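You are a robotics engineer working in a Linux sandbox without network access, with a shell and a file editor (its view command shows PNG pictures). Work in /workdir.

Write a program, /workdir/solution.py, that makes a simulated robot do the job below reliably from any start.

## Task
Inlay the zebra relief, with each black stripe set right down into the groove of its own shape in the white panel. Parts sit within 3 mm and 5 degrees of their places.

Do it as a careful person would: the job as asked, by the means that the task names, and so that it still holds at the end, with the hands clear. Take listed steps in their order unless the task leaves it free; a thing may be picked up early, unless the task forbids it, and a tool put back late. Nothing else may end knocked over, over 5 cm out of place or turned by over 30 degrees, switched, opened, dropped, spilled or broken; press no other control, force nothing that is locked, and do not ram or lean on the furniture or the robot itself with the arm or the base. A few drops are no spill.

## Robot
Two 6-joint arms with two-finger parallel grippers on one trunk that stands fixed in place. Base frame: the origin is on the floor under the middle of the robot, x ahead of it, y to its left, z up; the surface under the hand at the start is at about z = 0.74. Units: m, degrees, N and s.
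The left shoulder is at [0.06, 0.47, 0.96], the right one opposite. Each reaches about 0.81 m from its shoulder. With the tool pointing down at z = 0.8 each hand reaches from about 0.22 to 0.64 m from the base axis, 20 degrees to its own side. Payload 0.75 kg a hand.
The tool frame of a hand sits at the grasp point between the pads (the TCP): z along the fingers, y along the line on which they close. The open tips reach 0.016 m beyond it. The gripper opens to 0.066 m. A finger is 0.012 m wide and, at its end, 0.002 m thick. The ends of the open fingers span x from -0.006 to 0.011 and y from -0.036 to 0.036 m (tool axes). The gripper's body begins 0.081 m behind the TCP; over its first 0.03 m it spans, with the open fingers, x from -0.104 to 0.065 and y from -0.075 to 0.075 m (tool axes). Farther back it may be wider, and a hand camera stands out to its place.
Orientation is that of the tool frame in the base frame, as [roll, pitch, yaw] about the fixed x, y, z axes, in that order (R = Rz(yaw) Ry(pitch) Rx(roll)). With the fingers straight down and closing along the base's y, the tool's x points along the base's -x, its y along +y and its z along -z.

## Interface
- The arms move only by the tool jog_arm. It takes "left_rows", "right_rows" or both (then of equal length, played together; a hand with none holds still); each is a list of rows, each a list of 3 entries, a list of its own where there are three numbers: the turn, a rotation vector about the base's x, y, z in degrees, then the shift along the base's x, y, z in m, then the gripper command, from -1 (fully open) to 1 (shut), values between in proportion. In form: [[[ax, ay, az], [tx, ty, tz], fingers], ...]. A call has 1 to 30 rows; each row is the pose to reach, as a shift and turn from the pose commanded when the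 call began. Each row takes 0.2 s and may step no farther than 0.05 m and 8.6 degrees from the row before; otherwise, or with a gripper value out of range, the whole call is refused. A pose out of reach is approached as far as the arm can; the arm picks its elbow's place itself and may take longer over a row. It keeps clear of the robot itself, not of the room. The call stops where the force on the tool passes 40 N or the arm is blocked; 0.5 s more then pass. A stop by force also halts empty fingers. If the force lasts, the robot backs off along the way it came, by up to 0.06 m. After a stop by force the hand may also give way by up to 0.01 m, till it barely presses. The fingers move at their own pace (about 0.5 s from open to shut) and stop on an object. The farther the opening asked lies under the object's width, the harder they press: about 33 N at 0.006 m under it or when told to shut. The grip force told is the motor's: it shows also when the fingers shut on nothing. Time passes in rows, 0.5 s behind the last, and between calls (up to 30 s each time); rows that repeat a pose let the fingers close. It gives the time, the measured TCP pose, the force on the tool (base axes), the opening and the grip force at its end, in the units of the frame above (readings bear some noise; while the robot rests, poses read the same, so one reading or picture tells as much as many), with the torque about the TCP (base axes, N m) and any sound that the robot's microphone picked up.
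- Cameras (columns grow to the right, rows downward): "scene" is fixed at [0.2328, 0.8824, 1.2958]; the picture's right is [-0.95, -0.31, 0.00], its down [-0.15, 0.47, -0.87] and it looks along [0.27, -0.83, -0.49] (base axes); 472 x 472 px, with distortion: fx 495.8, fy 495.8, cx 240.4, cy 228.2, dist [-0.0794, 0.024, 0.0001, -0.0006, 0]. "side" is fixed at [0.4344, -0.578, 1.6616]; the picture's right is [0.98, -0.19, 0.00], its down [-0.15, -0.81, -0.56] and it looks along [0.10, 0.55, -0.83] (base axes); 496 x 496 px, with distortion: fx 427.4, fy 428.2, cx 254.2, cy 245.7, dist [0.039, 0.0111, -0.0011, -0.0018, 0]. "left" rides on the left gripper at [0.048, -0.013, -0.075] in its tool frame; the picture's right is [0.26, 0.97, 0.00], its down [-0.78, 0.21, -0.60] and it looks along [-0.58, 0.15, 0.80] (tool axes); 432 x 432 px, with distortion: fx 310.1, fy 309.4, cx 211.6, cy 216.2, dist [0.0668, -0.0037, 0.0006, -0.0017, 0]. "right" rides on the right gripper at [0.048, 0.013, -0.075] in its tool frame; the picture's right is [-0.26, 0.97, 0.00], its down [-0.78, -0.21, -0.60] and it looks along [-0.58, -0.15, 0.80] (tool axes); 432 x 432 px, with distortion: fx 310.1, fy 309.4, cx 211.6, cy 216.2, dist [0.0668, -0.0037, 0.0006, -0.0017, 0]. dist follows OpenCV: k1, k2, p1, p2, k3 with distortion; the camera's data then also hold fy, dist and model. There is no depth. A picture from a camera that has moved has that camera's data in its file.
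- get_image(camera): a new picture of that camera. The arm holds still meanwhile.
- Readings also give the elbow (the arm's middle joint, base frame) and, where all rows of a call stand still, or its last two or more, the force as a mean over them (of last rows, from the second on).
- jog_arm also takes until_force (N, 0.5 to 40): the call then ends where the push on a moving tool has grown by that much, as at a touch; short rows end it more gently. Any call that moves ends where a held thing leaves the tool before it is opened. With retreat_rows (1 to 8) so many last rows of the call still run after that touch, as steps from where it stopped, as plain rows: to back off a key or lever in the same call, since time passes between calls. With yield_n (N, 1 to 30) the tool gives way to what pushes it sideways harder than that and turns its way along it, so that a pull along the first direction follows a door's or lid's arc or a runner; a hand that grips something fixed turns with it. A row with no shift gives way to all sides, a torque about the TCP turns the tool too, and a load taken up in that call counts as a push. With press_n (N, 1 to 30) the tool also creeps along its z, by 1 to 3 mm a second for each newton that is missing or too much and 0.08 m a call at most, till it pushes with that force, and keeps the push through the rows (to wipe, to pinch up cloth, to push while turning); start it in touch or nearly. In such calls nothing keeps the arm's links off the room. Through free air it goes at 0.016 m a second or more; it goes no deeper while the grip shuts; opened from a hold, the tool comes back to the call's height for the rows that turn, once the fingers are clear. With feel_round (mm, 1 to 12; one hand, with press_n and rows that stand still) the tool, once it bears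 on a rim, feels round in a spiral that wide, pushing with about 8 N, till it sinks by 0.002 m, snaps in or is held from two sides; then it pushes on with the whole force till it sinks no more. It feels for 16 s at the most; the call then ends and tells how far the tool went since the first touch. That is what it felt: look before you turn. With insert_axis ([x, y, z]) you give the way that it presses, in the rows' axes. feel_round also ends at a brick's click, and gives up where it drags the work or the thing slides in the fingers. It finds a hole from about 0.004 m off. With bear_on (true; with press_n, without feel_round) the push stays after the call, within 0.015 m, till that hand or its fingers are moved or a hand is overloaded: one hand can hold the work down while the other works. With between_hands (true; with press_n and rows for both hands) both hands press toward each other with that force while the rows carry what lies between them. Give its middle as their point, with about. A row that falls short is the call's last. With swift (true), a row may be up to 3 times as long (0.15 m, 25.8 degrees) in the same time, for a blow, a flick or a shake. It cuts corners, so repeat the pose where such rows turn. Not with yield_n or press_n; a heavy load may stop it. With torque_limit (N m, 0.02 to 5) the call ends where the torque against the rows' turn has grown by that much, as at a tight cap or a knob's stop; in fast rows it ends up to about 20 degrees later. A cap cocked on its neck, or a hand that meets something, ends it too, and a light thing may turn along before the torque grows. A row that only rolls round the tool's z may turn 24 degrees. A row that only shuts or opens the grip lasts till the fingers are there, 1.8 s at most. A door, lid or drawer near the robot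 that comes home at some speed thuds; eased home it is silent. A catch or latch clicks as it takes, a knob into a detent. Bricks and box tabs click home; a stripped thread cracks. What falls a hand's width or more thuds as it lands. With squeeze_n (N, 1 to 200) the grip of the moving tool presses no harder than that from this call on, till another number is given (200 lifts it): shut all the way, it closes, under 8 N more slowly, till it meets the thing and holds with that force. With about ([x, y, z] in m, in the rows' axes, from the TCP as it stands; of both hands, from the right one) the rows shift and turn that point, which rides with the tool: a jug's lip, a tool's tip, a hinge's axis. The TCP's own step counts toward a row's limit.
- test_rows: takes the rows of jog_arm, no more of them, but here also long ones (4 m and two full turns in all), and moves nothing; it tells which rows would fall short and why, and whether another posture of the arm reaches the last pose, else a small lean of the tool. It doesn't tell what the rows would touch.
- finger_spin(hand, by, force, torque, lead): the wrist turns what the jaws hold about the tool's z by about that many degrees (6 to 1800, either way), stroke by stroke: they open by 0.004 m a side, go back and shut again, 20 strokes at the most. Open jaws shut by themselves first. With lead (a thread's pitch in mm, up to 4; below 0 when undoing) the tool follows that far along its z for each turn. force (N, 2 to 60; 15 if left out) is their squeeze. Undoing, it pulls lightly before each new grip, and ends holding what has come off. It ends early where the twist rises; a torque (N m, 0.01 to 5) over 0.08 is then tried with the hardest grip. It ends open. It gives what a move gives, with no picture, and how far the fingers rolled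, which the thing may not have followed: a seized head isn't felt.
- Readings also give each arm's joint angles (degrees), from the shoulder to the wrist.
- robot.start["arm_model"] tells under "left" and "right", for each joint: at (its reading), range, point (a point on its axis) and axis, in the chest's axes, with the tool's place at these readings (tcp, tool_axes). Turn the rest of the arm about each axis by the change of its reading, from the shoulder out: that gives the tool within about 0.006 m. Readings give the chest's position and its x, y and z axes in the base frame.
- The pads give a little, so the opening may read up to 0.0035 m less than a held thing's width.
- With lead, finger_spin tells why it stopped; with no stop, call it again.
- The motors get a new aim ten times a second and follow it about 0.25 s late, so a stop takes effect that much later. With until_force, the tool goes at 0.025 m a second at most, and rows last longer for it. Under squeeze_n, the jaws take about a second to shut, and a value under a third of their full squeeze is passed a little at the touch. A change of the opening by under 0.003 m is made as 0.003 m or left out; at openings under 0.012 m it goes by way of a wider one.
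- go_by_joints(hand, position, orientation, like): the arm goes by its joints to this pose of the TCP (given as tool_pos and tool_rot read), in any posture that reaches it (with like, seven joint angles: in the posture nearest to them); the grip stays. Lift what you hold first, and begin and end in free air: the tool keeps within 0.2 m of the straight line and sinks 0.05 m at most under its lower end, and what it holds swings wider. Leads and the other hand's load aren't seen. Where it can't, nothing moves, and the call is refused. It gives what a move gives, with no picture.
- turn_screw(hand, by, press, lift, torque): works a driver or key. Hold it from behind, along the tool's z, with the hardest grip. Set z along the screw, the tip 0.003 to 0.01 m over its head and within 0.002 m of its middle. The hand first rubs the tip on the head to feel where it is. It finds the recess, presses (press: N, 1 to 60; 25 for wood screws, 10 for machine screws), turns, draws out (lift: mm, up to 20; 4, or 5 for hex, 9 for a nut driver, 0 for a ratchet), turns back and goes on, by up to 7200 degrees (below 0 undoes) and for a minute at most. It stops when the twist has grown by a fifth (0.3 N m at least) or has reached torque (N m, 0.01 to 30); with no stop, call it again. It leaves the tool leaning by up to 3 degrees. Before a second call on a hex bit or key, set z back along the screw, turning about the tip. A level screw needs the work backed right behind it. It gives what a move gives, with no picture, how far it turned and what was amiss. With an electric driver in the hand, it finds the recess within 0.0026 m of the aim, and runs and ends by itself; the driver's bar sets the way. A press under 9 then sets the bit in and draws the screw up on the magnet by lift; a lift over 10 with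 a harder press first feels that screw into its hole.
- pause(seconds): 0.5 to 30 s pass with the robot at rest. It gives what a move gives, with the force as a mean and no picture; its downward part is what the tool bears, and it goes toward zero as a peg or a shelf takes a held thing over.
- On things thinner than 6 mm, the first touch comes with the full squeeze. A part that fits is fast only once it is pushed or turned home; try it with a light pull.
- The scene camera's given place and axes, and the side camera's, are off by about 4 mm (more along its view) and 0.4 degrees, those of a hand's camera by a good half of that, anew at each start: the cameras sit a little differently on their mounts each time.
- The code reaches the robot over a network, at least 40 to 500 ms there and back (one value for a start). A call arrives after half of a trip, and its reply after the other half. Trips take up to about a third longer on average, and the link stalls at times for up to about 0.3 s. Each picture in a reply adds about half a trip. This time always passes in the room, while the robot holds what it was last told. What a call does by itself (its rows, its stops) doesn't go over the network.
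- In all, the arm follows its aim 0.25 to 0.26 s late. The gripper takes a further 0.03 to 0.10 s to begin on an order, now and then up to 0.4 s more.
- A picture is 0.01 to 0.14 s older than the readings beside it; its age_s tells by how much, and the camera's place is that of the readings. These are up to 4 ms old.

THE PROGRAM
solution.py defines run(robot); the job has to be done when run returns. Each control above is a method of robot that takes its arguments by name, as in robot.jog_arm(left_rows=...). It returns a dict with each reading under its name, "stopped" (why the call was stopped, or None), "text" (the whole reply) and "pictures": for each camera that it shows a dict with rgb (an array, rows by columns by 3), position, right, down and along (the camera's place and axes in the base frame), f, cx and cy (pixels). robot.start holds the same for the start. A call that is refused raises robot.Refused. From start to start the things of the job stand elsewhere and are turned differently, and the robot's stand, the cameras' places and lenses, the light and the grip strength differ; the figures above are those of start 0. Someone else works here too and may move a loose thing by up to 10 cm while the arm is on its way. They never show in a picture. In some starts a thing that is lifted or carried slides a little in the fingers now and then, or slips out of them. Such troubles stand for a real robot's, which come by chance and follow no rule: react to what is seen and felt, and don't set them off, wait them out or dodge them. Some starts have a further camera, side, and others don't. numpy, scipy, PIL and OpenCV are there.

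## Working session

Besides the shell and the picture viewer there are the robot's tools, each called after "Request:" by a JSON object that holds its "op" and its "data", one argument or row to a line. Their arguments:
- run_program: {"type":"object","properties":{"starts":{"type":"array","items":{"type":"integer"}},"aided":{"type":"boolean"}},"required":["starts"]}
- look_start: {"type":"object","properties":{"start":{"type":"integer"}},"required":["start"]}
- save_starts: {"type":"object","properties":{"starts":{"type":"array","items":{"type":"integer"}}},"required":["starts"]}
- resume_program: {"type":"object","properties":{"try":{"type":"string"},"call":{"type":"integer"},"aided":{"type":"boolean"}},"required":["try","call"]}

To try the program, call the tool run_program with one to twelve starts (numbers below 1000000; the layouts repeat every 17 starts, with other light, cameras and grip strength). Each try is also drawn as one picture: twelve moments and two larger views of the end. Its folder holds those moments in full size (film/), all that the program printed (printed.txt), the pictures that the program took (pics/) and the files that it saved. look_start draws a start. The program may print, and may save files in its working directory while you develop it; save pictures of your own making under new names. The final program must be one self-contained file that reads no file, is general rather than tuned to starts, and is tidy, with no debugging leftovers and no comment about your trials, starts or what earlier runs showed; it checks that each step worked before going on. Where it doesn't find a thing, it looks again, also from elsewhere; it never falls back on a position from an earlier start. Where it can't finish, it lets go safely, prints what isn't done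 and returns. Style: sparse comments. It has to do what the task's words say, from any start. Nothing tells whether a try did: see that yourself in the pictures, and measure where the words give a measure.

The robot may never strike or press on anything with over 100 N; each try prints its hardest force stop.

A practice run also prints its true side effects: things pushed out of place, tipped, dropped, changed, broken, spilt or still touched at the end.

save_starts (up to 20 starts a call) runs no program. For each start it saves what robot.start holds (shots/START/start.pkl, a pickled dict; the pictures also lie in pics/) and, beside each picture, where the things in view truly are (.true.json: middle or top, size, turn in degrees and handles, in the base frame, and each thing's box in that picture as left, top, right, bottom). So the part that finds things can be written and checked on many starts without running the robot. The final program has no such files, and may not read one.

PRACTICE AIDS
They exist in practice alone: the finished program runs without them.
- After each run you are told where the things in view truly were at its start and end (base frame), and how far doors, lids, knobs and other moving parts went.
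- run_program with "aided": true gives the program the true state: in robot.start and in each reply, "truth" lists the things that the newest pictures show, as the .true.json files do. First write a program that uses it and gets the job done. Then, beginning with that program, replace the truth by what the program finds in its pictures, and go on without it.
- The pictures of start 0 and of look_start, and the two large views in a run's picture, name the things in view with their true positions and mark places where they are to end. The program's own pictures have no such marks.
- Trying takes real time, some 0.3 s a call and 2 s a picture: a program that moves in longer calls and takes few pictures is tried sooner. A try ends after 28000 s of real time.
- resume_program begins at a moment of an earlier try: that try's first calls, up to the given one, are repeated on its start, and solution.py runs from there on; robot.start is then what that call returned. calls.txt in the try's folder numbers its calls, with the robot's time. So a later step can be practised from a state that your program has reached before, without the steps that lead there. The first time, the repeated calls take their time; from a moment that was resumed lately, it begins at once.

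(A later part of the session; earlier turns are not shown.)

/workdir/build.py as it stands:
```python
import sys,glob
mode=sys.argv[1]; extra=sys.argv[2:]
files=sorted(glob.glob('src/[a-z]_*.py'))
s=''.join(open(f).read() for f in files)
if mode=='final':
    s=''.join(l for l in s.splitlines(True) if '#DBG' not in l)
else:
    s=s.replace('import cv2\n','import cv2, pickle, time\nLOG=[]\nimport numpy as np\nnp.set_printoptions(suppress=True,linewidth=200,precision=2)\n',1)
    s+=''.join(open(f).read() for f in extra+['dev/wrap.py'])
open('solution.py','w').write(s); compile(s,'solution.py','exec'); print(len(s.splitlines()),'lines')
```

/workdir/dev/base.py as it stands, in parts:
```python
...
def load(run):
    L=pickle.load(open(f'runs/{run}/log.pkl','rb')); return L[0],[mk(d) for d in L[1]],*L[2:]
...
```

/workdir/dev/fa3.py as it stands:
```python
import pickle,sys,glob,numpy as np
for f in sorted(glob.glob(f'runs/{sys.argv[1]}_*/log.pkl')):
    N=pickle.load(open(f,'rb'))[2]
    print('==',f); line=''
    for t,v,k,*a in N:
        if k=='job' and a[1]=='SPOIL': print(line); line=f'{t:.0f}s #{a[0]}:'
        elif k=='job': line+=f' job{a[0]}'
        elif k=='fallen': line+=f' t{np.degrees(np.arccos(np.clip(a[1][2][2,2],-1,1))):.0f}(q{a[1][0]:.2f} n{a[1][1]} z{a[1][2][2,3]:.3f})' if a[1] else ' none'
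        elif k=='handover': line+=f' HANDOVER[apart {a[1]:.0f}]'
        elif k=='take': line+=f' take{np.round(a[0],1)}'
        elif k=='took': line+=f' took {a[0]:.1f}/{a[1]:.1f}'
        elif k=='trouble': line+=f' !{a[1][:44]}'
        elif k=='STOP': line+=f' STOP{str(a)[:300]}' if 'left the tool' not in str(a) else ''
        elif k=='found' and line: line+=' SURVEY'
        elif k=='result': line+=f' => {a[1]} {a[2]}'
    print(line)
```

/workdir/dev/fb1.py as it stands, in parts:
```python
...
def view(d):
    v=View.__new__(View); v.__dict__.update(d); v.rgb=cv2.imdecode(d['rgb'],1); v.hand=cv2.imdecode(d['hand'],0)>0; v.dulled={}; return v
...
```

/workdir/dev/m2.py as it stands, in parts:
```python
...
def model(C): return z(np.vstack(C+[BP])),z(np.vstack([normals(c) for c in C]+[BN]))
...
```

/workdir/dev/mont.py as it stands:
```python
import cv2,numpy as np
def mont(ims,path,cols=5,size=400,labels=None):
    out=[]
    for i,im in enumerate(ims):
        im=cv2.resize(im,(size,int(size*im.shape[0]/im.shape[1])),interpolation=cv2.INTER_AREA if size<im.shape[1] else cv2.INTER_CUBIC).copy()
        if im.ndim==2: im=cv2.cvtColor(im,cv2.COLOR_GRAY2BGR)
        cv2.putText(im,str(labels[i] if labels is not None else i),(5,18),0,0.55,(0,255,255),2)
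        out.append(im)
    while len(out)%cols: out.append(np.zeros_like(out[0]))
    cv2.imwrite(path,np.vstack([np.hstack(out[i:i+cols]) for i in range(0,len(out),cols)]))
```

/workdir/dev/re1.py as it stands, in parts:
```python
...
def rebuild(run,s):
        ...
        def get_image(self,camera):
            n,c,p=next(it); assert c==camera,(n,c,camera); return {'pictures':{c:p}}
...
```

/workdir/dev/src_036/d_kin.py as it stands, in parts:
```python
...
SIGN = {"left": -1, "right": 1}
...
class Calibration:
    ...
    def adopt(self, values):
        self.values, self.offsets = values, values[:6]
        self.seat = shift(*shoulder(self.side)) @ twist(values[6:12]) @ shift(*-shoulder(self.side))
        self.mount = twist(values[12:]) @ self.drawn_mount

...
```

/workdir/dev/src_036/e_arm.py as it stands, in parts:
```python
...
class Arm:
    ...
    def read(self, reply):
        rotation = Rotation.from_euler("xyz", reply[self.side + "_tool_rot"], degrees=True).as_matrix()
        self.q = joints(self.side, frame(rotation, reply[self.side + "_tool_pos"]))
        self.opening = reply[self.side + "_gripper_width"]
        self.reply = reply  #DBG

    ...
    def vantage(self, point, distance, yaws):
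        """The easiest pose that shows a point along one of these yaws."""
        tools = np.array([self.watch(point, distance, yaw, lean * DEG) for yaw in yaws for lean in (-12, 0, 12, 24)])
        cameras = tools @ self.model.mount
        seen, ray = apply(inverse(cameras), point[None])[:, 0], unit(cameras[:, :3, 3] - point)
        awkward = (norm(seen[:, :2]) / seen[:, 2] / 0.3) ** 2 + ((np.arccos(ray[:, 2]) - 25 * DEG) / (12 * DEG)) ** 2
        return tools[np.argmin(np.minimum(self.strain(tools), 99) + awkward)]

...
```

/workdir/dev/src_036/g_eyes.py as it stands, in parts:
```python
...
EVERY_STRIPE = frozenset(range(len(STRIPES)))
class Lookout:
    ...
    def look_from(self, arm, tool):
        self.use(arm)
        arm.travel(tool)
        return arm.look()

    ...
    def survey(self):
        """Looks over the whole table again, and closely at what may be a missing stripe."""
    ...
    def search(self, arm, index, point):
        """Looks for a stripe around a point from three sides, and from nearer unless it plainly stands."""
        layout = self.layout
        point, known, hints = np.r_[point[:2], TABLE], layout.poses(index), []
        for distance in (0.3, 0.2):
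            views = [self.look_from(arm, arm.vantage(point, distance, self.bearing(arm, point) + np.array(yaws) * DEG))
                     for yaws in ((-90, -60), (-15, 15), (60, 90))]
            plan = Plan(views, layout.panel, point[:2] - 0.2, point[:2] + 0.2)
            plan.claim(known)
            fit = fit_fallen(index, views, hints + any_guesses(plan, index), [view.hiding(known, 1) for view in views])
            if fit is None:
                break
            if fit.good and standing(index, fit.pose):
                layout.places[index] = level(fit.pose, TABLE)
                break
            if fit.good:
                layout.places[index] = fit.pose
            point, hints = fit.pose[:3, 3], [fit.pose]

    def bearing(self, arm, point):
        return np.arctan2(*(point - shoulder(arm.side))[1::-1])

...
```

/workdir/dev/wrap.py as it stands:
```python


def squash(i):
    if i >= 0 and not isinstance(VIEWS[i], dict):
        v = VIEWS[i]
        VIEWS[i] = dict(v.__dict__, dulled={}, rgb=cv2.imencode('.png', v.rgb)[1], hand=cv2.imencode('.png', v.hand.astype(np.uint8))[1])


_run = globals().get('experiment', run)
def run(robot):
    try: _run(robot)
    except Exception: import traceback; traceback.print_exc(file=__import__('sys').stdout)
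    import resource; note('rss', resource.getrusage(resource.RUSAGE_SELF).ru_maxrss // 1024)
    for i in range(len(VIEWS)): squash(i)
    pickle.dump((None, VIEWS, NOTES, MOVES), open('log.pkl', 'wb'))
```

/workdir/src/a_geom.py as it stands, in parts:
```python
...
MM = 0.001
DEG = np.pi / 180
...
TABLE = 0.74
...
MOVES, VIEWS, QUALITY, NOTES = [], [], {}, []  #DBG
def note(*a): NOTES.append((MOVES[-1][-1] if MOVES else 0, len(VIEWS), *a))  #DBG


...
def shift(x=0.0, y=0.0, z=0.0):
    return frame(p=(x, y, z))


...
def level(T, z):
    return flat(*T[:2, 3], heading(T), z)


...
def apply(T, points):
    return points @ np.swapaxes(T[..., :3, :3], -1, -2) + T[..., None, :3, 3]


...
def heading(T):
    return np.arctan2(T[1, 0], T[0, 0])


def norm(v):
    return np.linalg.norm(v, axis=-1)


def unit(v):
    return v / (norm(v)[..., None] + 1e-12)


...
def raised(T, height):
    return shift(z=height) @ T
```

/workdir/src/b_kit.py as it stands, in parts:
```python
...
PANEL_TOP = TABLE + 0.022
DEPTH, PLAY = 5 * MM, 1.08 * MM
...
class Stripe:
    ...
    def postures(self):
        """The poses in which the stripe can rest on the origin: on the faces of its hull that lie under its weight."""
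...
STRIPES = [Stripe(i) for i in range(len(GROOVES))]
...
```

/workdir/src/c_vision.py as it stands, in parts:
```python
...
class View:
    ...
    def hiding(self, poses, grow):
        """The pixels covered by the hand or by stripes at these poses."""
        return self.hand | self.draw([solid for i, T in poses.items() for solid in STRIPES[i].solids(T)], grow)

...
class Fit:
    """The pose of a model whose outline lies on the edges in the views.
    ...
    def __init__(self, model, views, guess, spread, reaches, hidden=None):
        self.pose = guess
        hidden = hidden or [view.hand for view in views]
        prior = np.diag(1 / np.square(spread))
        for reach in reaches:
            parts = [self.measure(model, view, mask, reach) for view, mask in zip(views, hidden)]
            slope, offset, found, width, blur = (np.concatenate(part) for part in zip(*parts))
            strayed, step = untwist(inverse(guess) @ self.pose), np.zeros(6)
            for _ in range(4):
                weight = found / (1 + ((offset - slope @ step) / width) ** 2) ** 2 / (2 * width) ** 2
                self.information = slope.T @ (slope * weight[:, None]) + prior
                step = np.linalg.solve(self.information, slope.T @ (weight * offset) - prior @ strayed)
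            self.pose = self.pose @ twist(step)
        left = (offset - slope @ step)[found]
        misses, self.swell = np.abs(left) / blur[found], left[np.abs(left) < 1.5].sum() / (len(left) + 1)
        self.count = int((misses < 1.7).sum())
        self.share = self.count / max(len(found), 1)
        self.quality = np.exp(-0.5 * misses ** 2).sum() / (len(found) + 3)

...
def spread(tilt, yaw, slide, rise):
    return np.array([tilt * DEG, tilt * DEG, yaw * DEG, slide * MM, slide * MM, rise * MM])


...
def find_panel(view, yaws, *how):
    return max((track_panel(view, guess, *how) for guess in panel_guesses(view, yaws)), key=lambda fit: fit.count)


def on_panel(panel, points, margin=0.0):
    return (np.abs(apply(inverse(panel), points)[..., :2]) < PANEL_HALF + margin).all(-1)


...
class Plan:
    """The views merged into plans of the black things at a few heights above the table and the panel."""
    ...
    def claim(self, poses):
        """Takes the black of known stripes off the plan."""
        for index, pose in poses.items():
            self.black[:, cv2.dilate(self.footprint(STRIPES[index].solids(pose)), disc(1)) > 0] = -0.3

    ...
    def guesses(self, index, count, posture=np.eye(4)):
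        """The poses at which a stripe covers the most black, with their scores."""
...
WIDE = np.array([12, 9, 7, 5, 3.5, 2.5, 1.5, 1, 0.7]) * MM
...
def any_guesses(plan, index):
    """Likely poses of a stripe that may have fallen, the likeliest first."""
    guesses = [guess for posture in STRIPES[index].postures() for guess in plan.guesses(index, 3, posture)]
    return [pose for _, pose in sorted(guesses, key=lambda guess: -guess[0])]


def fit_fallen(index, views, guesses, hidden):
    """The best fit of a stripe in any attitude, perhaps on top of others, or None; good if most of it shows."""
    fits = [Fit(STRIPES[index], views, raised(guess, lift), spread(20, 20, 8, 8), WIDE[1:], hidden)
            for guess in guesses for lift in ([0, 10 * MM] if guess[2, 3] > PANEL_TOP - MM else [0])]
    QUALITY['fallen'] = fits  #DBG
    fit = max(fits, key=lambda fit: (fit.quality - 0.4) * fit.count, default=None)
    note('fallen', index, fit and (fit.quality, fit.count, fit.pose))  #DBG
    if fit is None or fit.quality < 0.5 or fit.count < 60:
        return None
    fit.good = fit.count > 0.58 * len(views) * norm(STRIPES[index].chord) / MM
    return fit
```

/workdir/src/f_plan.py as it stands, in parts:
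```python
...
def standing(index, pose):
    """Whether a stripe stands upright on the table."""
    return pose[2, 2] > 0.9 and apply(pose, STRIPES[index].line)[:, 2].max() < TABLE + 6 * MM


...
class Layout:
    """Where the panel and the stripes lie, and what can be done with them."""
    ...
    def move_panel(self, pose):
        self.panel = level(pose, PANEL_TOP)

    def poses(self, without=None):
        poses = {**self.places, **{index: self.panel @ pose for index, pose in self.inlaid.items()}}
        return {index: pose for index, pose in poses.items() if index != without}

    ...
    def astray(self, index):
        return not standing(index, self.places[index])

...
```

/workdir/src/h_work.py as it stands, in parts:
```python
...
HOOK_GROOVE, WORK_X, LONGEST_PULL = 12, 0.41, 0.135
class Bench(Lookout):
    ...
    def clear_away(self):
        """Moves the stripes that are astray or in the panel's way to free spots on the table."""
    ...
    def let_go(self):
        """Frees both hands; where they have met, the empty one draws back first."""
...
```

```bash
cd /workdir; export OMP_NUM_THREADS=1; (timeout 500 python dev/mc1.py 2 200 x > /tmp/mc2.txt 2>&1 &); python dev/re1.py; timeout 470 python dev/mc1.py 3 180 x; cat /tmp/mc2.txt
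```

```text
036_start95301 (136, 138, 140) 18 1.37 2.7 (np.float64(0.69), 327, array([ 0.34, -0.94, -0.  ]), array([0.68, 0.43, 0.76])) True 192.1382852835941
relay 39.238262336027205
036_start95301 (143, 145, 147) 18 1.48 2.89 (np.float64(0.64), 309, array([ 0.36, -0.93, -0.01]), array([0.68, 0.44, 0.76])) True 192.1382852835941
relay 39.182369214106096
036_start95301 (616, 618, 621) 18 1.44 2.76 (np.float64(0.62), 294, array([ 0.33, -0.94, -0.  ]), array([0.68, 0.43, 0.75])) True 192.1382852835941
relay 41.10558592845451
036_start95304 (189, 191, 193) 15 1.41 2.78 (np.float64(0.49), 239, array([ 0.99,  0.17, -0.02]), array([ 0.37, -0.12,  0.76])) None 210.17804745610167
036_start95304 (229, 231, 233) 15 1.29 2.63 (np.float64(0.45), 246, array([ 0.98, -0.19, -0.02]), array([ 0.39, -0.13,  0.76])) None 210.17804745610167
3 lay 5 # 7 xy [0.45 0.28] tilt 179 chord yaw 135  gap 34.0 60.0 pick 0.0 64.1 1.4
10 lay 5 # 2 xy [ 0.56 -0.23] tilt 144 chord yaw 115  gap 54.0 81.0 pick 3.0 69.0 0.6
20 lay 9 # 6 xy [ 0.62 -0.31] tilt 179 chord yaw -96  gap 109.0 155.0 pick 2.2 66.5 1.4
28 lay 3 # 0 xy [0.54 0.26] tilt 90 chord yaw 149  gap 39.0 44.0 pick 16.9 inf 0.6
39 lay 2 # 11 xy [ 0.62 -0.19] tilt 143 chord yaw 32  gap 127.0 143.0 pick 12.0 63.6 1.4
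50 lay 9 # 7 xy [0.42 0.22] tilt 179 chord yaw 9  gap 12.0 21.0 pick 6.7 61.6 1.5
86 lay 2 # 0 xy [0.63 0.28] tilt 90 chord yaw -141  gap 45.0 50.0 pick 15.6 inf 0.3
96 lay 1 # 2 xy [ 0.48 -0.07] tilt 180 chord yaw 13  gap 15.0 37.0 pick 0.6 65.9 0.6
98 lay 4 # 2 xy [ 0.41 -0.2 ] tilt 144 chord yaw 4  gap 13.0 66.0 pick 3.7 68.5 0.6
133 lay 4 # 8 xy [0.21 0.32] tilt 180 chord yaw -133  gap 74.0 164.0 pick 7.3 61.6 0.8
173 lay 2 # 11 xy [ 0.62 -0.16] tilt 143 chord yaw -137  gap 112.0 128.0 pick 8.6 61.4 1.4
175 lay 1 # 6 xy [ 0.58 -0.33] tilt 179 chord yaw -35  gap 202.0 238.0 pick 0.0 65.8 0.8
infeasible 2 of 180
1 lay 5 # 11 xy [ 0.68 -0.18] tilt 90 chord yaw -37  gap 151.0 221.0 pick 27.0 61.2 1.5
4 lay 14 # 6 xy [ 0.6  -0.39] tilt 179 chord yaw -133  gap 143.0 160.0 pick 0.0 64.3 1.8
8 lay 8 # 2 xy [ 0.51 -0.19] tilt 144 chord yaw 57  gap 43.0 69.0 pick 1.1 66.0 1.1
22 lay 7 # 2 xy [ 0.64 -0.26] tilt 144 chord yaw -160  gap 74.0 108.0 pick 7.0 73.7 0.6
38 lay 7 # 7 xy [0.42 0.26] tilt 179 chord yaw -89  gap 27.0 65.0 pick 0.0 64.1 1.0
54 lay 8 # 0 xy [0.54 0.21] tilt 90 chord yaw -114  gap 11.0 18.0 pick 15.2 inf 0.4
68 lay 11 # 0 xy [0.48 0.28] tilt 90 chord yaw 9  gap 21.0 22.0 pick 15.8 inf 0.3
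71 lay 9 # 11 xy [ 0.65 -0.15] tilt 180 chord yaw 86  gap 131.0 152.0 pick 17.0 68.9 1.7
77 lay 15 # 2 xy [ 0.5  -0.18] tilt 180 chord yaw 5  gap 14.0 47.0 pick 0.0 68.1 0.9
78 lay 4 # 2 xy [ 0.47 -0.17] tilt 143 chord yaw -66  gap 29.0 64.0 pick 3.3 62.9 0.6
90 lay 9 # 0 xy [0.57 0.32] tilt 90 chord yaw 22  gap 60.0 68.0 pick 15.2 inf 0.4
104 lay 0 # 0 xy [0.54 0.23] tilt 90 chord yaw -98  gap 31.0 38.0 pick 15.2 inf 0.5
107 lay 16 # 11 xy [ 0.7  -0.17] tilt 180 chord yaw 97  gap 172.0 208.0 pick 32.7 82.6 1.4
132 lay 0 # 6 xy [ 0.72 -0.38] tilt 90 chord yaw 163  gap 193.0 196.0 pick inf inf 0.8
140 lay 10 # 0 xy [0.61 0.23] tilt 90 chord yaw 137  gap 50.0 52.0 pick 15.4 inf 0.3
155 lay 10 # 11 xy [ 0.64 -0.2 ] tilt 180 chord yaw -98  gap 143.0 167.0 pick 6.7 60.2 1.4
165 lay 6 # 11 xy [ 0.5  -0.11] tilt 90 chord yaw 178  gap 18.0 22.0 pick inf inf 1.1
167 lay 5 # 11 xy [ 0.62 -0.18] tilt 143 chord yaw -139  gap 119.0 134.0 pick 8.1 60.9 1.4
```

```bash
cd /workdir; cat > dev/re2.py <<'E'
__name__='x'
exec(open('dev/re1.py').read())
b,V=rebuild('036_start95304',95304); L=b.layout; index=4
ims=[]
for ns in [(189,191,193),(229,231,233)]:
    views=[V[n] for n in ns]
    g=find_panel(views[0],heading(L.panel)+np.arange(-9,10,3)*DEG); L.move_panel(g.pose)
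    known={k:T for k,T in L.poses(index).items() if k not in (1,3)}
    p=np.array([.38,-.139]); plan=Plan(views,L.panel,p-.12,p+.12); raw=plan.black.copy()
    ims+=[((x+1)*127).astype(np.uint8)[::-1,::-1] for x in raw]
    plan.claim(known); m=plan.black!=raw
    for name,val in (('keep',None),('zero',0.),('neg',-.3)):
        plan.black=raw.copy(); plan.black[0][m[0]]=-.3
        if val is not None: plan.black[1:][m[1:]]=val
        ps=list(STRIPES[index].postures())
        print(ns,name,[[(round(float(s),2),(T[:2,3]*1e3).round().tolist(),round(np.degrees(np.arctan2(*(T[:3,:3]@STRIPES[4].chord)[1::-1])))) for s,T in plan.guesses(index,5,P)] for P in ps[2:3]])
        fit=fit_fallen(index,views,any_guesses(plan,index),[v.hiding(known,1) for v in views])
        print('   ',fit and (fit.quality,fit.count,fit.pose[:3,3]*1e3,np.degrees(np.arctan2(*(fit.pose[:3,:3]@STRIPES[4].chord)[1::-1]))))
mont(ims,'view/fa.png',3,400)
E
python dev/re2.py
```

```text
(189, 191, 193) keep [[(0.59, [387.0, -146.0], -25), (0.57, [374.0, -119.0], 149), (0.46, [368.0, -136.0], -37), (0.4, [452.0, -174.0], -25), (0.4, [422.0, -162.0], -19)]]
    (np.float64(0.6400384726234227), 318, array([ 383.68, -143.83,  758.6 ]), np.float64(-26.71368780627908))
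(189, 191, 193) zero [[(0.59, [371.0, -139.0], -31), (0.58, [374.0, -119.0], 149), (0.32, [347.0, -123.0], -43), (0.31, [404.0, -134.0], 167), (0.31, [335.0, -64.0], 107)]]
    None
(189, 191, 193) neg [[(0.59, [371.0, -139.0], -31), (0.59, [374.0, -119.0], 149), (0.32, [404.0, -134.0], 167), (0.32, [347.0, -123.0], -43), (0.31, [405.0, -152.0], -19)]]
    None
(229, 231, 233) keep [[(0.6, [384.0, -144.0], -25), (0.58, [372.0, -119.0], 149), (0.49, [390.0, -129.0], 161), (0.37, [330.0, -116.0], -37), (0.35, [342.0, -102.0], 149)]]
    (np.float64(0.6694626964682746), 332, array([ 383.67, -144.17,  759.09]), np.float64(-26.629976575365312))
(229, 231, 233) zero [[(0.59, [372.0, -119.0], 149), (0.58, [373.0, -141.0], -31), (0.45, [393.0, -129.0], 161), (0.37, [330.0, -116.0], -37), (0.35, [342.0, -102.0], 149)]]
    None
(229, 231, 233) neg [[(0.59, [372.0, -119.0], 149), (0.59, [373.0, -141.0], -31), (0.45, [393.0, -129.0], 161), (0.37, [330.0, -116.0], -37), (0.35, [342.0, -102.0], 149)]]
    None
```

View /workdir/view/fa.png

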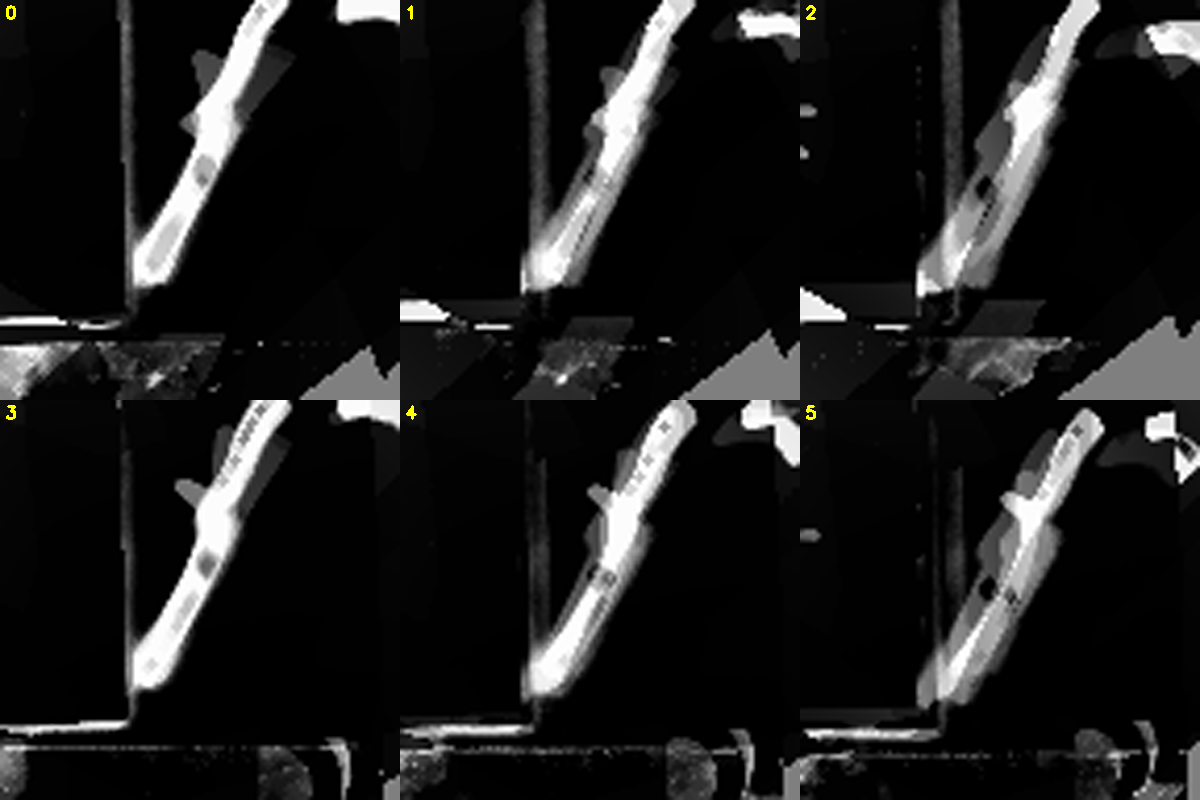

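```bash
cd /workdir; python - <<'E'
s=open('src/c_vision.py').read()
a=s.index('def fit_fallen(')
s=s[:a]+'''def fit_fallen(index, views, guesses, hidden):
    """The best fit of a stripe in any attitude, perhaps on top of others, or None; good if most of it shows."""
    stripe, fits = STRIPES[index], []

    def fit_from(starts):
        fits.extend(Fit(stripe, views, start, spread(20, 20, 8, 8), WIDE[1:], hidden) for start in starts)
        fits.sort(key=lambda fit: (0.4 - fit.quality) * fit.count)

    fit_from(raised(guess, lift) for guess in guesses for lift in (0, 10 * MM)[:1 + (guess[2, 3] > PANEL_TOP - MM)])
    fit_from([shift(*unit(fit.guess[:3, :3] @ stripe.chord * [1, 1, 0]) * slide * MM) @ fit.guess
              for fit in fits[:5] for slide in (-16, -8, 8, 16)])
    QUALITY['fallen'] = fits  #DBG
    note('fallen', index, fits and (fits[0].quality, fits[0].count, fits[0].pose))  #DBG
    if not fits or fits[0].quality < 0.5 or fits[0].count < 60:
        return None
    fits[0].good = fits[0].count > 0.58 * len(views) * norm(stripe.chord) / MM
    return fits[0]
'''
s=s.replace("        self.pose = guess\n        hidden","        self.guess = self.pose = guess\n        hidden")
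open('src/c_vision.py','w').write(s)
E
export OMP_NUM_THREADS=1; (timeout 570 python dev/fb1.py src > /tmp/new.txt 2>&1 &); python dev/re2.py | grep -v "^(1\|^(2"; python dev/re1.py; sleep 400; wc -l /tmp/new.txt; grep BAD /tmp/new.txt
```

```text
    (np.float64(0.6400384726234227), 318, array([ 383.68, -143.83,  758.6 ]), np.float64(-26.71368780627908))
    (np.float64(0.6408506540435314), 320, array([ 383.68, -143.84,  758.61]), np.float64(-26.71600925997317))
    (np.float64(0.6408506540435314), 320, array([ 383.68, -143.84,  758.61]), np.float64(-26.71600925997317))
    (np.float64(0.6694626964682746), 332, array([ 383.67, -144.17,  759.09]), np.float64(-26.629976575365312))
    (np.float64(0.6699606298800516), 330, array([ 383.67, -144.17,  759.1 ]), np.float64(-26.62930997827538))
    (np.float64(0.6699606298800516), 330, array([ 383.67, -144.17,  759.1 ]), np.float64(-26.62930997827538))
036_start95301 (136, 138, 140) 18 1.34 3.52 (np.float64(0.69), 328, array([ 0.34, -0.94, -0.  ]), array([0.68, 0.43, 0.76])) True 192.1382852835941
relay 39.25078053923741
036_start95301 (143, 145, 147) 18 1.3 3.73 (np.float64(0.64), 311, array([ 0.36, -0.93, -0.01]), array([0.68, 0.44, 0.76])) True 192.1382852835941
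relay 39.19239692754347
036_start95301 (616, 618, 621) 18 1.3 3.47 (np.float64(0.62), 302, array([ 0.32, -0.95, -0.  ]), array([0.68, 0.43, 0.75])) True 192.1382852835941
relay 41.13046930157657
036_start95304 (189, 191, 193) 15 1.19 3.37 (np.float64(0.64), 317, array([1.  , 0.09, 0.01]), array([ 0.38, -0.14,  0.76])) True 210.17804745610167
relay 27.827244766915072
036_start95304 (229, 231, 233) 15 1.16 3.34 (np.float64(0.67), 330, array([1.  , 0.09, 0.01]), array([ 0.38, -0.14,  0.76])) True 210.17804745610167
relay 27.775063608858748
71 /tmp/new.txt
033_start146 1131 5 tilt 80 z 12 q0.78 n163 -> None d 999 BAD
```

```bash
cd /workdir; python build.py debug; python dev/fa1.py "[('033_start146',5,1120,1145),('033_start146',8,340,360),('033_start146',8,560,590),('033_start148',7,700,735)]"
```

```text
1699 lines
033_start146 1130.9 0.78 163 [ 0.42 -0.27  0.75] 80 0.7403
033_start146 357.8 0.69 128 [0.47 0.21 0.76] 144 0.7348
033_start146 565.0 0.77 148 [0.47 0.22 0.77] 143 0.7368
033_start146 583.8 0.78 189 [0.5  0.37 0.76] 180 0.7385
033_start148 717.3 0.51 140 [0.4  0.26 0.74] 60 0.7377
033_start148 732.3 0.57 142 [0.4  0.26 0.75] 73 0.7382
```

View /workdir/view/fa.png

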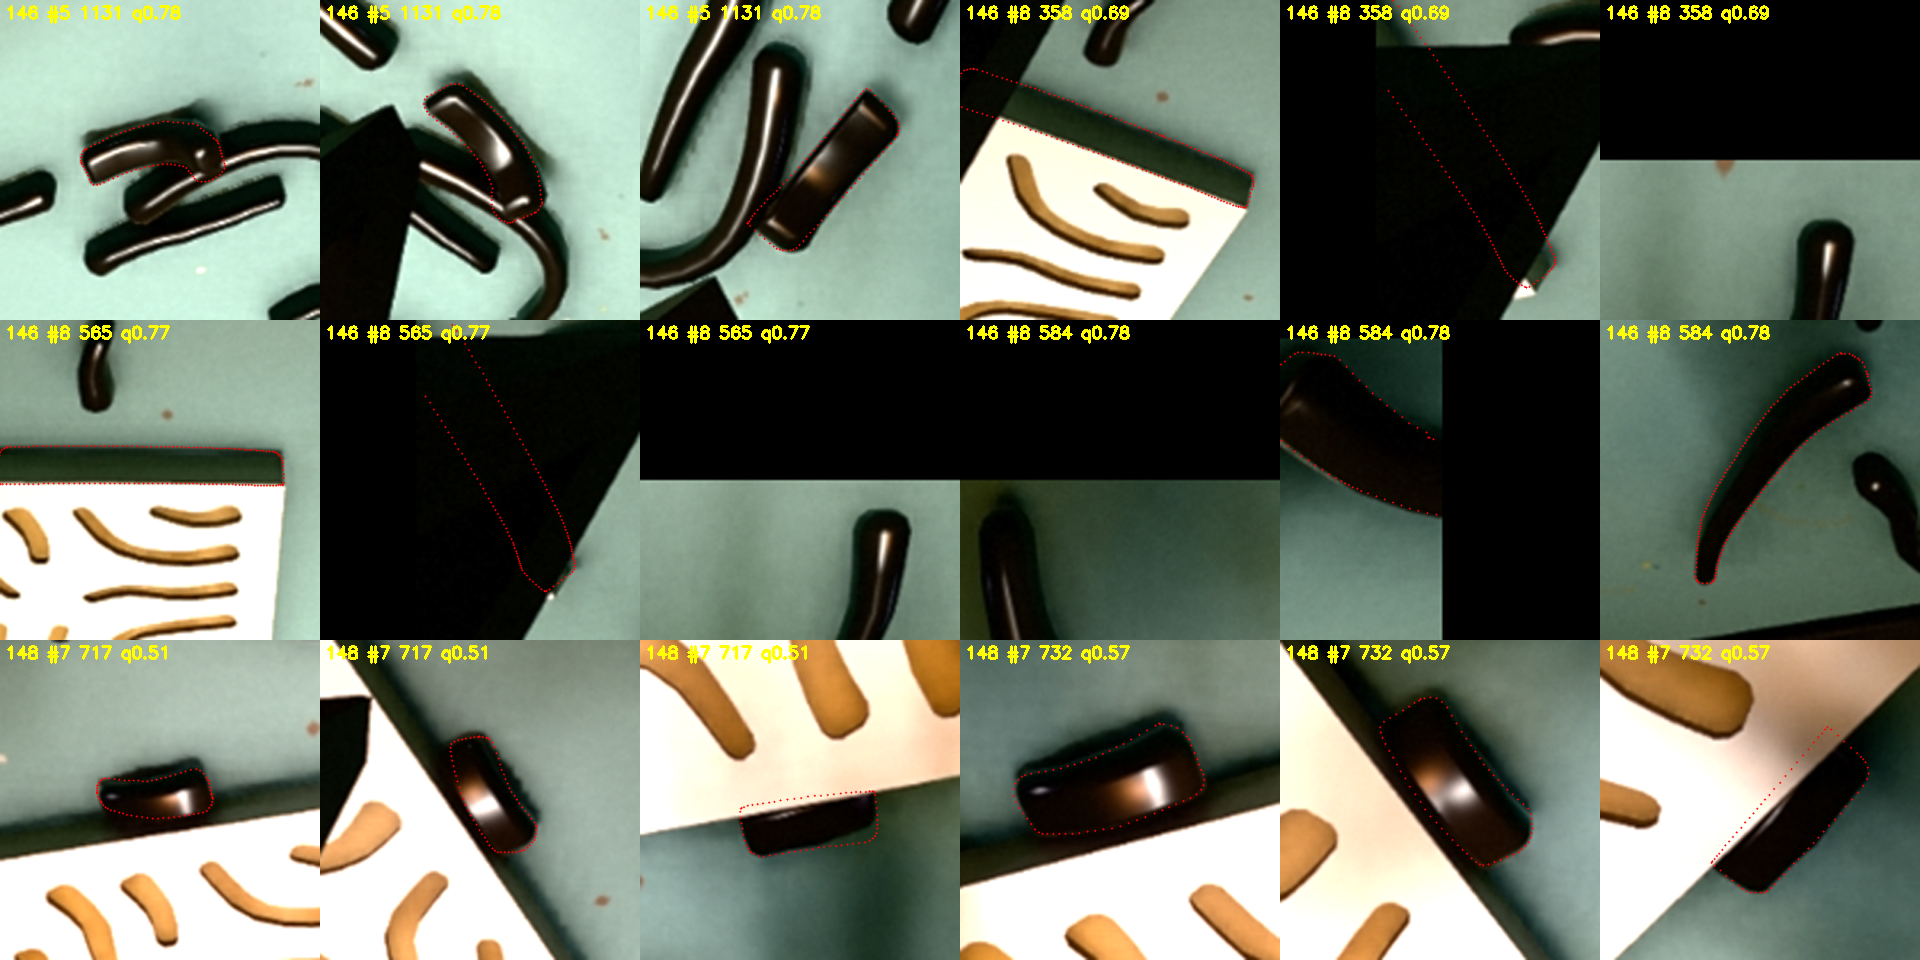

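```bash
cd /workdir; python - <<'E'
def sub(f,a,b):
    s=open(f).read(); assert s.count(a)==1,(f,a,s.count(a)); open(f,'w').write(s.replace(a,b))
f='src/c_vision.py'
sub(f,'''def fit_fallen(index, views, guesses, hidden):''','''def buried(panel, points):
    """Whether any of these points lies well inside the table or the panel."""
    ground = np.where(on_panel(panel, points, -4 * MM), PANEL_TOP - DEPTH, TABLE)
    return (points[:, 2] < ground - 5 * MM).any()


def fit_fallen(index, views, guesses, hidden, panel):''')
sub(f,'''        fits.extend(Fit(stripe, views, start, spread(20, 20, 8, 8), WIDE[1:], hidden) for start in starts)
''','''        tried = (Fit(stripe, views, start, spread(20, 20, 8, 8), WIDE[1:], hidden) for start in starts)
        fits.extend(fit for fit in tried if not buried(panel, apply(fit.pose, stripe.corners)))
''')
f='src/g_eyes.py'
s=open(f).read(); a=s.index('        for distance in (0.3, 0.2):'); b=s.index('    def bearing(')
s=s[:a]+'''        for distance in (0.3, 0.2, 0.2):
            views = [self.look_from(arm, arm.vantage(point, distance, self.bearing(arm, point) + np.array(yaws) * DEG))
                     for yaws in ((-90, -60), (-15, 15), (60, 90))]
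            plan, hidden = Plan(views, layout.panel, point[:2] - 0.2, point[:2] + 0.2), [v.hiding(known, 1) for v in views]
            plan.claim(known)
            fit = fit_fallen(index, views, hints + any_guesses(plan, index), hidden, layout.panel)
            if fit is None:
                break
            if fit.good and standing(index, fit.pose):
                layout.places[index] = level(fit.pose, TABLE)
                break
            if fit.good:
                layout.places[index] = fit.pose
            if hints and norm(fit.pose[:3, 3] - point) < 30 * MM:
                break
            point, hints = fit.pose[:3, 3], [fit.pose]

'''+s[b:]
s=s.replace('''            plan, hidden = Plan(views, layout.panel, point[:2] - 0.2, point[:2] + 0.2), [v.hiding(known, 1) for v in views]
            plan.claim(known)
''','''            plan = Plan(views, layout.panel, point[:2] - 0.2, point[:2] + 0.2)
            plan.claim(known)
            hidden = [view.hiding(known, 1) for view in views]
''')
open(f,'w').write(s)
E
python - <<'E'
import pickle,glob,sys
sys.path.insert(0,'/workdir/dev')
exec(open('/workdir/dev/base.py').read())
# how deep did earlier accepted fits lie in the table or panel?
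rows=[]
for f in sorted(glob.glob('runs/03[123]*/log.pkl')+glob.glob('runs/02[3-8]*/log.pkl')):
    N=pickle.load(open(f,'rb'))[2]; P=None
    for t,v,k,*a in N:
        if k=='find_panel' and a[1]>.7: P=level(a[2],PANEL_TOP)
        if k=='fallen' and a[1] and len(a[1])==3 and P is not None:
            q,n,T=a[1]; c=apply(T,STRIPES[a[0]].corners)
            if q>.5 and n>60 and buried(P,c): print(f[5:-8],round(t),a[0],round(q,2),n,'good' if n>.58*3*norm(STRIPES[a[0]].chord)/MM else '',T[:3,3],round((c[:,2].min()-TABLE)/MM,1),round(np.degrees(np.arccos(np.clip(T[2,2],-1,1)))))
            rows.append(q)
print(len(rows))
E
```

```text
032_start121 563 8 0.57 268 good [0.41 0.3  0.74] -6.4 22
032_start122 434 0 0.6 77  [0.51 0.34 0.75] -5.3 109
032_start124 682 3 0.62 96  [0.4  0.21 0.76] -6.9 139
032_start127 461 7 0.9 78  [0.53 0.37 0.74] -8.0 56
033_start146 358 8 0.69 128  [0.47 0.21 0.76] -5.2 144
033_start146 462 8 0.78 154  [0.47 0.21 0.76] -0.4 138
033_start146 565 8 0.77 148  [0.47 0.22 0.77] -3.2 143
033_start152 722 3 0.63 146  [0.47 0.21 0.76] -1.9 131
307
```

```bash
cd /workdir; cat > dev/mkresume.py <<'E'
import sys
run,s,inlaid=sys.argv[1],int(sys.argv[2]),eval(sys.argv[3])
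__name__='x'
exec(open('dev/re1.py').read())
b,V=rebuild(run,s); L=b.layout
open('dev/x11.py','w').write(f'''
def experiment(robot):
    class Proxy:
        start = dict(robot.start, pictures={{c: robot.get_image(camera=c)["pictures"][c] for c in SIGN}})
        def __getattr__(self, name): return getattr(robot, name)
    b = Bench(Proxy())
    for a, (v, bl, fe) in zip(b.arms, {[(a.model.values.tolist(),float(a.bleed),a.fence.tolist()) for a in b.arms]!r}):
        a.model.adopt(np.array(v)); a.bleed = bl; a.fence = np.array(fe)
    P = np.array({L.panel.tolist()!r}); pull = min(P[0, 3] - WORK_X, LONGEST_PULL)
    L = b.layout = Layout(shift(-pull) @ P); L.bounds = tuple(np.array({np.array(L.bounds).tolist()!r})); b.pulled = pull
    L.inlaid = {{i: STRIPES[i].seat for i in {inlaid!r}}}
    b.let_go(); b.survey(); b.clear_away()
    note('result', -1, [i for i in L.places if L.astray(i)], sorted(EVERY_STRIPE - set(L.poses())))
''')
E
python dev/mkresume.py 036_start95301 95301 "[1]" && python build.py debug dev/x11.py; sed -n 100,113p runs/036_start95301/calls.txt
```

```text
100 202.8 s get_image
101 204.1 s jog_arm
102 205.3 s jog_arm
103 206.7 s jog_arm
104 207.7 s jog_arm
105 208.6 s jog_arm
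106 209.6 s jog_arm
107 211.8 s jog_arm
108 212.6 s jog_arm
109 213.5 s jog_arm
110 215.3 s jog_arm
111 218.1 s jog_arm
112 218.2 s get_image
113 220.6 s jog_armTraceback (most recent call last):
  File "<string>", line 1184, in views
  File "<string>", line 13, in get_image
StopIteration

The above exception was the direct cause of the following exception:

Traceback (most recent call last):
  File "/workdir/dev/mkresume.py", line 5, in <module>
    b,V=rebuild(run,s); L=b.layout
        ~~~~~~~^^^^^^^
  File "<string>", line 22, in rebuild
  File "<string>", line 1222, in begin
  File "<string>", line 1188, in first_sight
RuntimeError: generator raised StopIteration
```

Request:
{"op": "resume_program", "data": {
  "try": "036_start95301",
  "call": 110
}}

```text
start 95301: the program ran to its end; ended at 215 s after 0 calls; force stops 0; side effects: none; picture: runs/038_start95301/film.png
truly, at the start (base frame, m): zebra stripe middle [0.651, 0.27, 0.749], turned -5.0 degrees; zebra stripe middle [0.491, 0.279, 0.749], turned 17.0 degrees; zebra stripe middle [0.647, -0.254, 0.749], turned 14.0 degrees; zebra stripe middle [0.677, 0.413, 0.749], turned -42.0 degrees; zebra stripe middle [0.357, -0.236, 0.749], turned -131.0 degrees; zebra stripe middle [0.51, -0.166, 0.749], turned 121.0 degrees; zebra stripe middle [0.596, -0.369, 0.749], turned 141.0 degrees; zebra stripe middle [0.439, 0.275, 0.749], turned 78.0 degrees; zebra stripe middle [0.369, 0.339, 0.749], turned 70.0 degrees; zebra stripe middle [0.558, 0.402, 0.749], turned 65.0 degrees; zebra stripe middle [0.376, -0.064, 0.749], turned -66.0 degrees; zebra stripe middle [0.67, -0.164, 0.749], turned 0.0 degrees; zebra stripe middle [0.455, -0.288, 0.749], turned 94.0 degrees;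 grooved panel middle [0.542, 0.055, 0.751], turned -90.0 degrees
truly, at the end (base frame, m): zebra stripe middle [0.651, 0.27, 0.749], turned -5.0 degrees; zebra stripe middle [0.459, 0.16, 0.766], turned -88.0 degrees; zebra stripe middle [0.647, -0.254, 0.749], turned 14.0 degrees; zebra stripe middle [0.666, 0.437, 0.768], turned -96.0 degrees; zebra stripe middle [0.357, -0.236, 0.749], turned -131.0 degrees; zebra stripe middle [0.51, -0.166, 0.749], turned 121.0 degrees; zebra stripe middle [0.596, -0.369, 0.749], turned 141.0 degrees; zebra stripe middle [0.439, 0.275, 0.749], turned 78.0 degrees; zebra stripe middle [0.369, 0.339, 0.749], turned 70.0 degrees; zebra stripe middle [0.558, 0.402, 0.749], turned 65.0 degrees; zebra stripe middle [0.59, 0.323, 0.749], turned 63.0 degrees; zebra stripe middle [0.67, -0.164, 0.749], turned 0.0 degrees; zebra stripe middle [0.455, -0.288, 0.749], turned 94.0 degrees; flower heart middle [0.362, -0.505, 0.747], turned -90.0 degrees; small petal ring middle [0.432, -0.5, 0.744], turned -90.0 degrees; flower heart middle [0.362, -0.585, 0.747], turned -90.0 degrees
Traceback (most recent call last):
  File "solution.py", line 1695, in run
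    try: _run(robot)
         ~~~~^^^^^^^
  File "solution.py", line 1676, in run
    bench, left_over = Bench(robot), EVERY_STRIPE
                       ~~~~~^^^^^^^
  File "solution.py", line 1366, in __init__
    super().__init__(robot)
    ~~~~~~~~~~~~~~~~^^^^^^^
  File "solution.py", line 1151, in __init__
    self.robot, self.arms = robot, [Arm(robot, side) for side in SIGN]
                                    ~~~^^^^^^^^^^^^^
  File "solution.py", line 723, in __init__
    mount = inverse(forward(side, self.q)) @ camera_pose(robot.start["pictures"][side])
                                                         ~~~~~~~~~~~~~~~~~~~~~~~^^^^^^
KeyError: 'left'
```

```bash
cd /workdir; python dev/fa3.py 037; python dev/mkresume.py 036_start95304 95304 "[1,3]" && python build.py debug dev/x11.py; sed -n 147,158p runs/036_start95304/calls.txt
```

```text
147 319.1 s jog_arm
148 319.4 s get_image
149 321.6 s jog_arm
150 323.1 s jog_arm
151 324.8 s jog_arm
152 326.4 s jog_arm
153 328.3 s jog_arm
154 332.5 s jog_arm
155 333.5 s jog_arm
156 336.0 s jog_arm
157 336.3 s get_image
158 339.9 s jog_armTraceback (most recent call last):
  File "<string>", line 1184, in views
  File "<string>", line 13, in get_image
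StopIteration

The above exception was the direct cause of the following exception:

Traceback (most recent call last):
  File "/workdir/dev/mkresume.py", line 5, in <module>
    b,V=rebuild(run,s); L=b.layout
        ~~~~~~~^^^^^^^
  File "<string>", line 22, in rebuild
  File "<string>", line 1222, in begin
  File "<string>", line 1188, in first_sight
RuntimeError: generator raised StopIteration
```

Request:
{"op": "resume_program", "data": {
  "try": "036_start95304",
  "call": 155
}}

```text
start 95304: the program ran to its end; ended at 334 s after 0 calls; force stops 0; side effects: none; picture: runs/039_start95304/film.png
truly, at the start (base frame, m): zebra stripe middle [0.643, 0.275, 0.749], turned -25.0 degrees; zebra stripe middle [0.496, 0.299, 0.749], turned -4.0 degrees; zebra stripe middle [0.572, -0.237, 0.749], turned -3.0 degrees; zebra stripe middle [0.604, 0.379, 0.749], turned -13.0 degrees; zebra stripe middle [0.348, -0.218, 0.749], turned 103.0 degrees; zebra stripe middle [0.498, -0.256, 0.749], turned 72.0 degrees; zebra stripe middle [0.648, -0.291, 0.749], turned -97.0 degrees; zebra stripe middle [0.384, 0.238, 0.749], turned 95.0 degrees; zebra stripe middle [0.349, 0.368, 0.749], turned 93.0 degrees; zebra stripe middle [0.459, 0.428, 0.749], turned -77.0 degrees; zebra stripe middle [0.468, -0.17, 0.749], turned 159.0 degrees; zebra stripe middle [0.639, -0.175, 0.749], turned 29.0 degrees; zebra stripe middle [0.44, -0.373, 0.749], turned -86.0 degrees; grooved panel middle [0.542, 0.055, 0.751], turned -90.0 degrees
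truly, at the end (base frame, m): zebra stripe middle [0.643, 0.275, 0.749], turned -25.0 degrees; zebra stripe middle [0.465, 0.161, 0.766], turned -88.0 degrees; zebra stripe middle [0.572, -0.237, 0.749], turned -3.0 degrees; zebra stripe middle [0.468, 0.047, 0.766], turned -88.0 degrees; zebra stripe middle [0.388, -0.135, 0.769], turned 153.0 degrees; zebra stripe middle [0.498, -0.256, 0.749], turned 72.0 degrees; zebra stripe middle [0.648, -0.291, 0.749], turned -97.0 degrees; zebra stripe middle [0.394, 0.251, 0.749], turned 1.0 degrees; zebra stripe middle [0.349, 0.368, 0.749], turned 93.0 degrees; zebra stripe middle [0.459, 0.428, 0.749], turned -77.0 degrees; zebra stripe middle [0.469, -0.166, 0.749], turned 152.0 degrees; zebra stripe middle [0.639, -0.175, 0.749], turned 29.0 degrees; zebra stripe middle [0.44, -0.373, 0.749], turned -86.0 degrees; grooved panel middle [0.42, 0.056, 0.751], turned -88.0 degrees; small petal ring middle [0.432, -0.5, 0.744], turned -90.0 degrees; flower heart middle [0.362, -0.505, 0.747], turned -90.0 degrees
Traceback (most recent call last):
  File "solution.py", line 1695, in run
    try: _run(robot)
         ~~~~^^^^^^^
  File "solution.py", line 1676, in run
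    bench, left_over = Bench(robot), EVERY_STRIPE
                       ~~~~~^^^^^^^
  File "solution.py", line 1366, in __init__
    super().__init__(robot)
    ~~~~~~~~~~~~~~~~^^^^^^^
  File "solution.py", line 1151, in __init__
    self.robot, self.arms = robot, [Arm(robot, side) for side in SIGN]
                                    ~~~^^^^^^^^^^^^^
  File "solution.py", line 723, in __init__
    mount = inverse(forward(side, self.q)) @ camera_pose(robot.start["pictures"][side])
                                                         ~~~~~~~~~~~~~~~~~~~~~~~^^^^^^
KeyError: 'left'
```

```bash
cd /workdir; python dev/fa3.py 038
```

```text
== runs/038_start95301/log.pkl
```

```bash
cd /workdir; sed -i 's/^run,s,inlaid=/RUN,S0,inlaid=/; s/rebuild(run,s)/rebuild(RUN,S0)/' dev/mkresume.py; python dev/mkresume.py 036_start95304 95304 "[1,3]" && cp dev/x11.py dev/x11b.py && python dev/mkresume.py 036_start95301 95301 "[1]" && cp dev/x11.py dev/x11a.py && python build.py debug dev/x11a.py
```

```text
1722 lines
```

Request:
{"op": "resume_program", "data": {
  "try": "036_start95301",
  "call": 110
}}

```text
start 95301: the program ran to its end; ended at 344 s after 60 calls; force stops 0; side effects: none; picture: runs/040_start95301/film.png
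truly, at the start (base frame, m): zebra stripe middle [0.651, 0.27, 0.749], turned -5.0 degrees; zebra stripe middle [0.491, 0.279, 0.749], turned 17.0 degrees; zebra stripe middle [0.647, -0.254, 0.749], turned 14.0 degrees; zebra stripe middle [0.677, 0.413, 0.749], turned -42.0 degrees; zebra stripe middle [0.357, -0.236, 0.749], turned -131.0 degrees; zebra stripe middle [0.51, -0.166, 0.749], turned 121.0 degrees; zebra stripe middle [0.596, -0.369, 0.749], turned 141.0 degrees; zebra stripe middle [0.439, 0.275, 0.749], turned 78.0 degrees; zebra stripe middle [0.369, 0.339, 0.749], turned 70.0 degrees; zebra stripe middle [0.558, 0.402, 0.749], turned 65.0 degrees; zebra stripe middle [0.376, -0.064, 0.749], turned -66.0 degrees; zebra stripe middle [0.67, -0.164, 0.749], turned 0.0 degrees; zebra stripe middle [0.455, -0.288, 0.749], turned 94.0 degrees; grooved panel middle [0.542, 0.055, 0.751], turned -90.0 degrees
truly, at the end (base frame, m): zebra stripe middle [0.651, 0.27, 0.749], turned -5.0 degrees; zebra stripe middle [0.459, 0.16, 0.766], turned -88.0 degrees; zebra stripe middle [0.647, -0.254, 0.749], turned 14.0 degrees; zebra stripe middle [0.453, 0.376, 0.749], turned 3.0 degrees; zebra stripe middle [0.357, -0.236, 0.749], turned -131.0 degrees; zebra stripe middle [0.51, -0.166, 0.749], turned 121.0 degrees; zebra stripe middle [0.596, -0.369, 0.749], turned 141.0 degrees; zebra stripe middle [0.439, 0.275, 0.749], turned 78.0 degrees; zebra stripe middle [0.369, 0.339, 0.749], turned 70.0 degrees; zebra stripe middle [0.558, 0.402, 0.749], turned 65.0 degrees; zebra stripe middle [0.59, 0.323, 0.749], turned 63.0 degrees; zebra stripe middle [0.67, -0.164, 0.749], turned 0.0 degrees; zebra stripe middle [0.455, -0.288, 0.749], turned 94.0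 degrees; flower heart middle [0.362, -0.505, 0.747], turned -90.0 degrees; small petal ring middle [0.432, -0.5, 0.744], turned -90.0 degrees; flower heart middle [0.362, -0.585, 0.747], turned -90.0 degrees
```

```bash
cd /workdir; python build.py debug dev/x11b.py
```

```text
1722 lines
```

Request:
{"op": "resume_program", "data": {
  "try": "036_start95304",
  "call": 155
}}

```text
start 95304: the program ran to its end; ended at 485 s after 59 calls; force stops 0; side effects: none; picture: runs/041_start95304/film.png
truly, at the start (base frame, m): zebra stripe middle [0.643, 0.275, 0.749], turned -25.0 degrees; zebra stripe middle [0.496, 0.299, 0.749], turned -4.0 degrees; zebra stripe middle [0.572, -0.237, 0.749], turned -3.0 degrees; zebra stripe middle [0.604, 0.379, 0.749], turned -13.0 degrees; zebra stripe middle [0.348, -0.218, 0.749], turned 103.0 degrees; zebra stripe middle [0.498, -0.256, 0.749], turned 72.0 degrees; zebra stripe middle [0.648, -0.291, 0.749], turned -97.0 degrees; zebra stripe middle [0.384, 0.238, 0.749], turned 95.0 degrees; zebra stripe middle [0.349, 0.368, 0.749], turned 93.0 degrees; zebra stripe middle [0.459, 0.428, 0.749], turned -77.0 degrees; zebra stripe middle [0.468, -0.17, 0.749], turned 159.0 degrees; zebra stripe middle [0.639, -0.175, 0.749], turned 29.0 degrees; zebra stripe middle [0.44, -0.373, 0.749], turned -86.0 degrees; grooved panel middle [0.542, 0.055, 0.751], turned -90.0 degrees
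truly, at the end (base frame, m): zebra stripe middle [0.643, 0.275, 0.749], turned -25.0 degrees; zebra stripe middle [0.465, 0.161, 0.766], turned -88.0 degrees; zebra stripe middle [0.572, -0.237, 0.749], turned -3.0 degrees; zebra stripe middle [0.468, 0.047, 0.766], turned -88.0 degrees; zebra stripe middle [0.575, -0.338, 0.749], turned 177.0 degrees; zebra stripe middle [0.498, -0.256, 0.749], turned 72.0 degrees; zebra stripe middle [0.648, -0.291, 0.749], turned -97.0 degrees; zebra stripe middle [0.394, 0.251, 0.749], turned 1.0 degrees; zebra stripe middle [0.349, 0.368, 0.749], turned 93.0 degrees; zebra stripe middle [0.459, 0.428, 0.749], turned -77.0 degrees; zebra stripe middle [0.469, -0.166, 0.749], turned 152.0 degrees; zebra stripe middle [0.639, -0.175, 0.749], turned 29.0 degrees; zebra stripe middle [0.44, -0.373, 0.749], turned -86.0 degrees; wide petal ring middle [0.517, -0.495, 0.744], turned -90.0 degrees; calyx middle [0.617, -0.49, 0.744], turned -90.0 degrees; wide petal ring middle [0.527, -0.585, 0.744], turned -90.0 degrees
```

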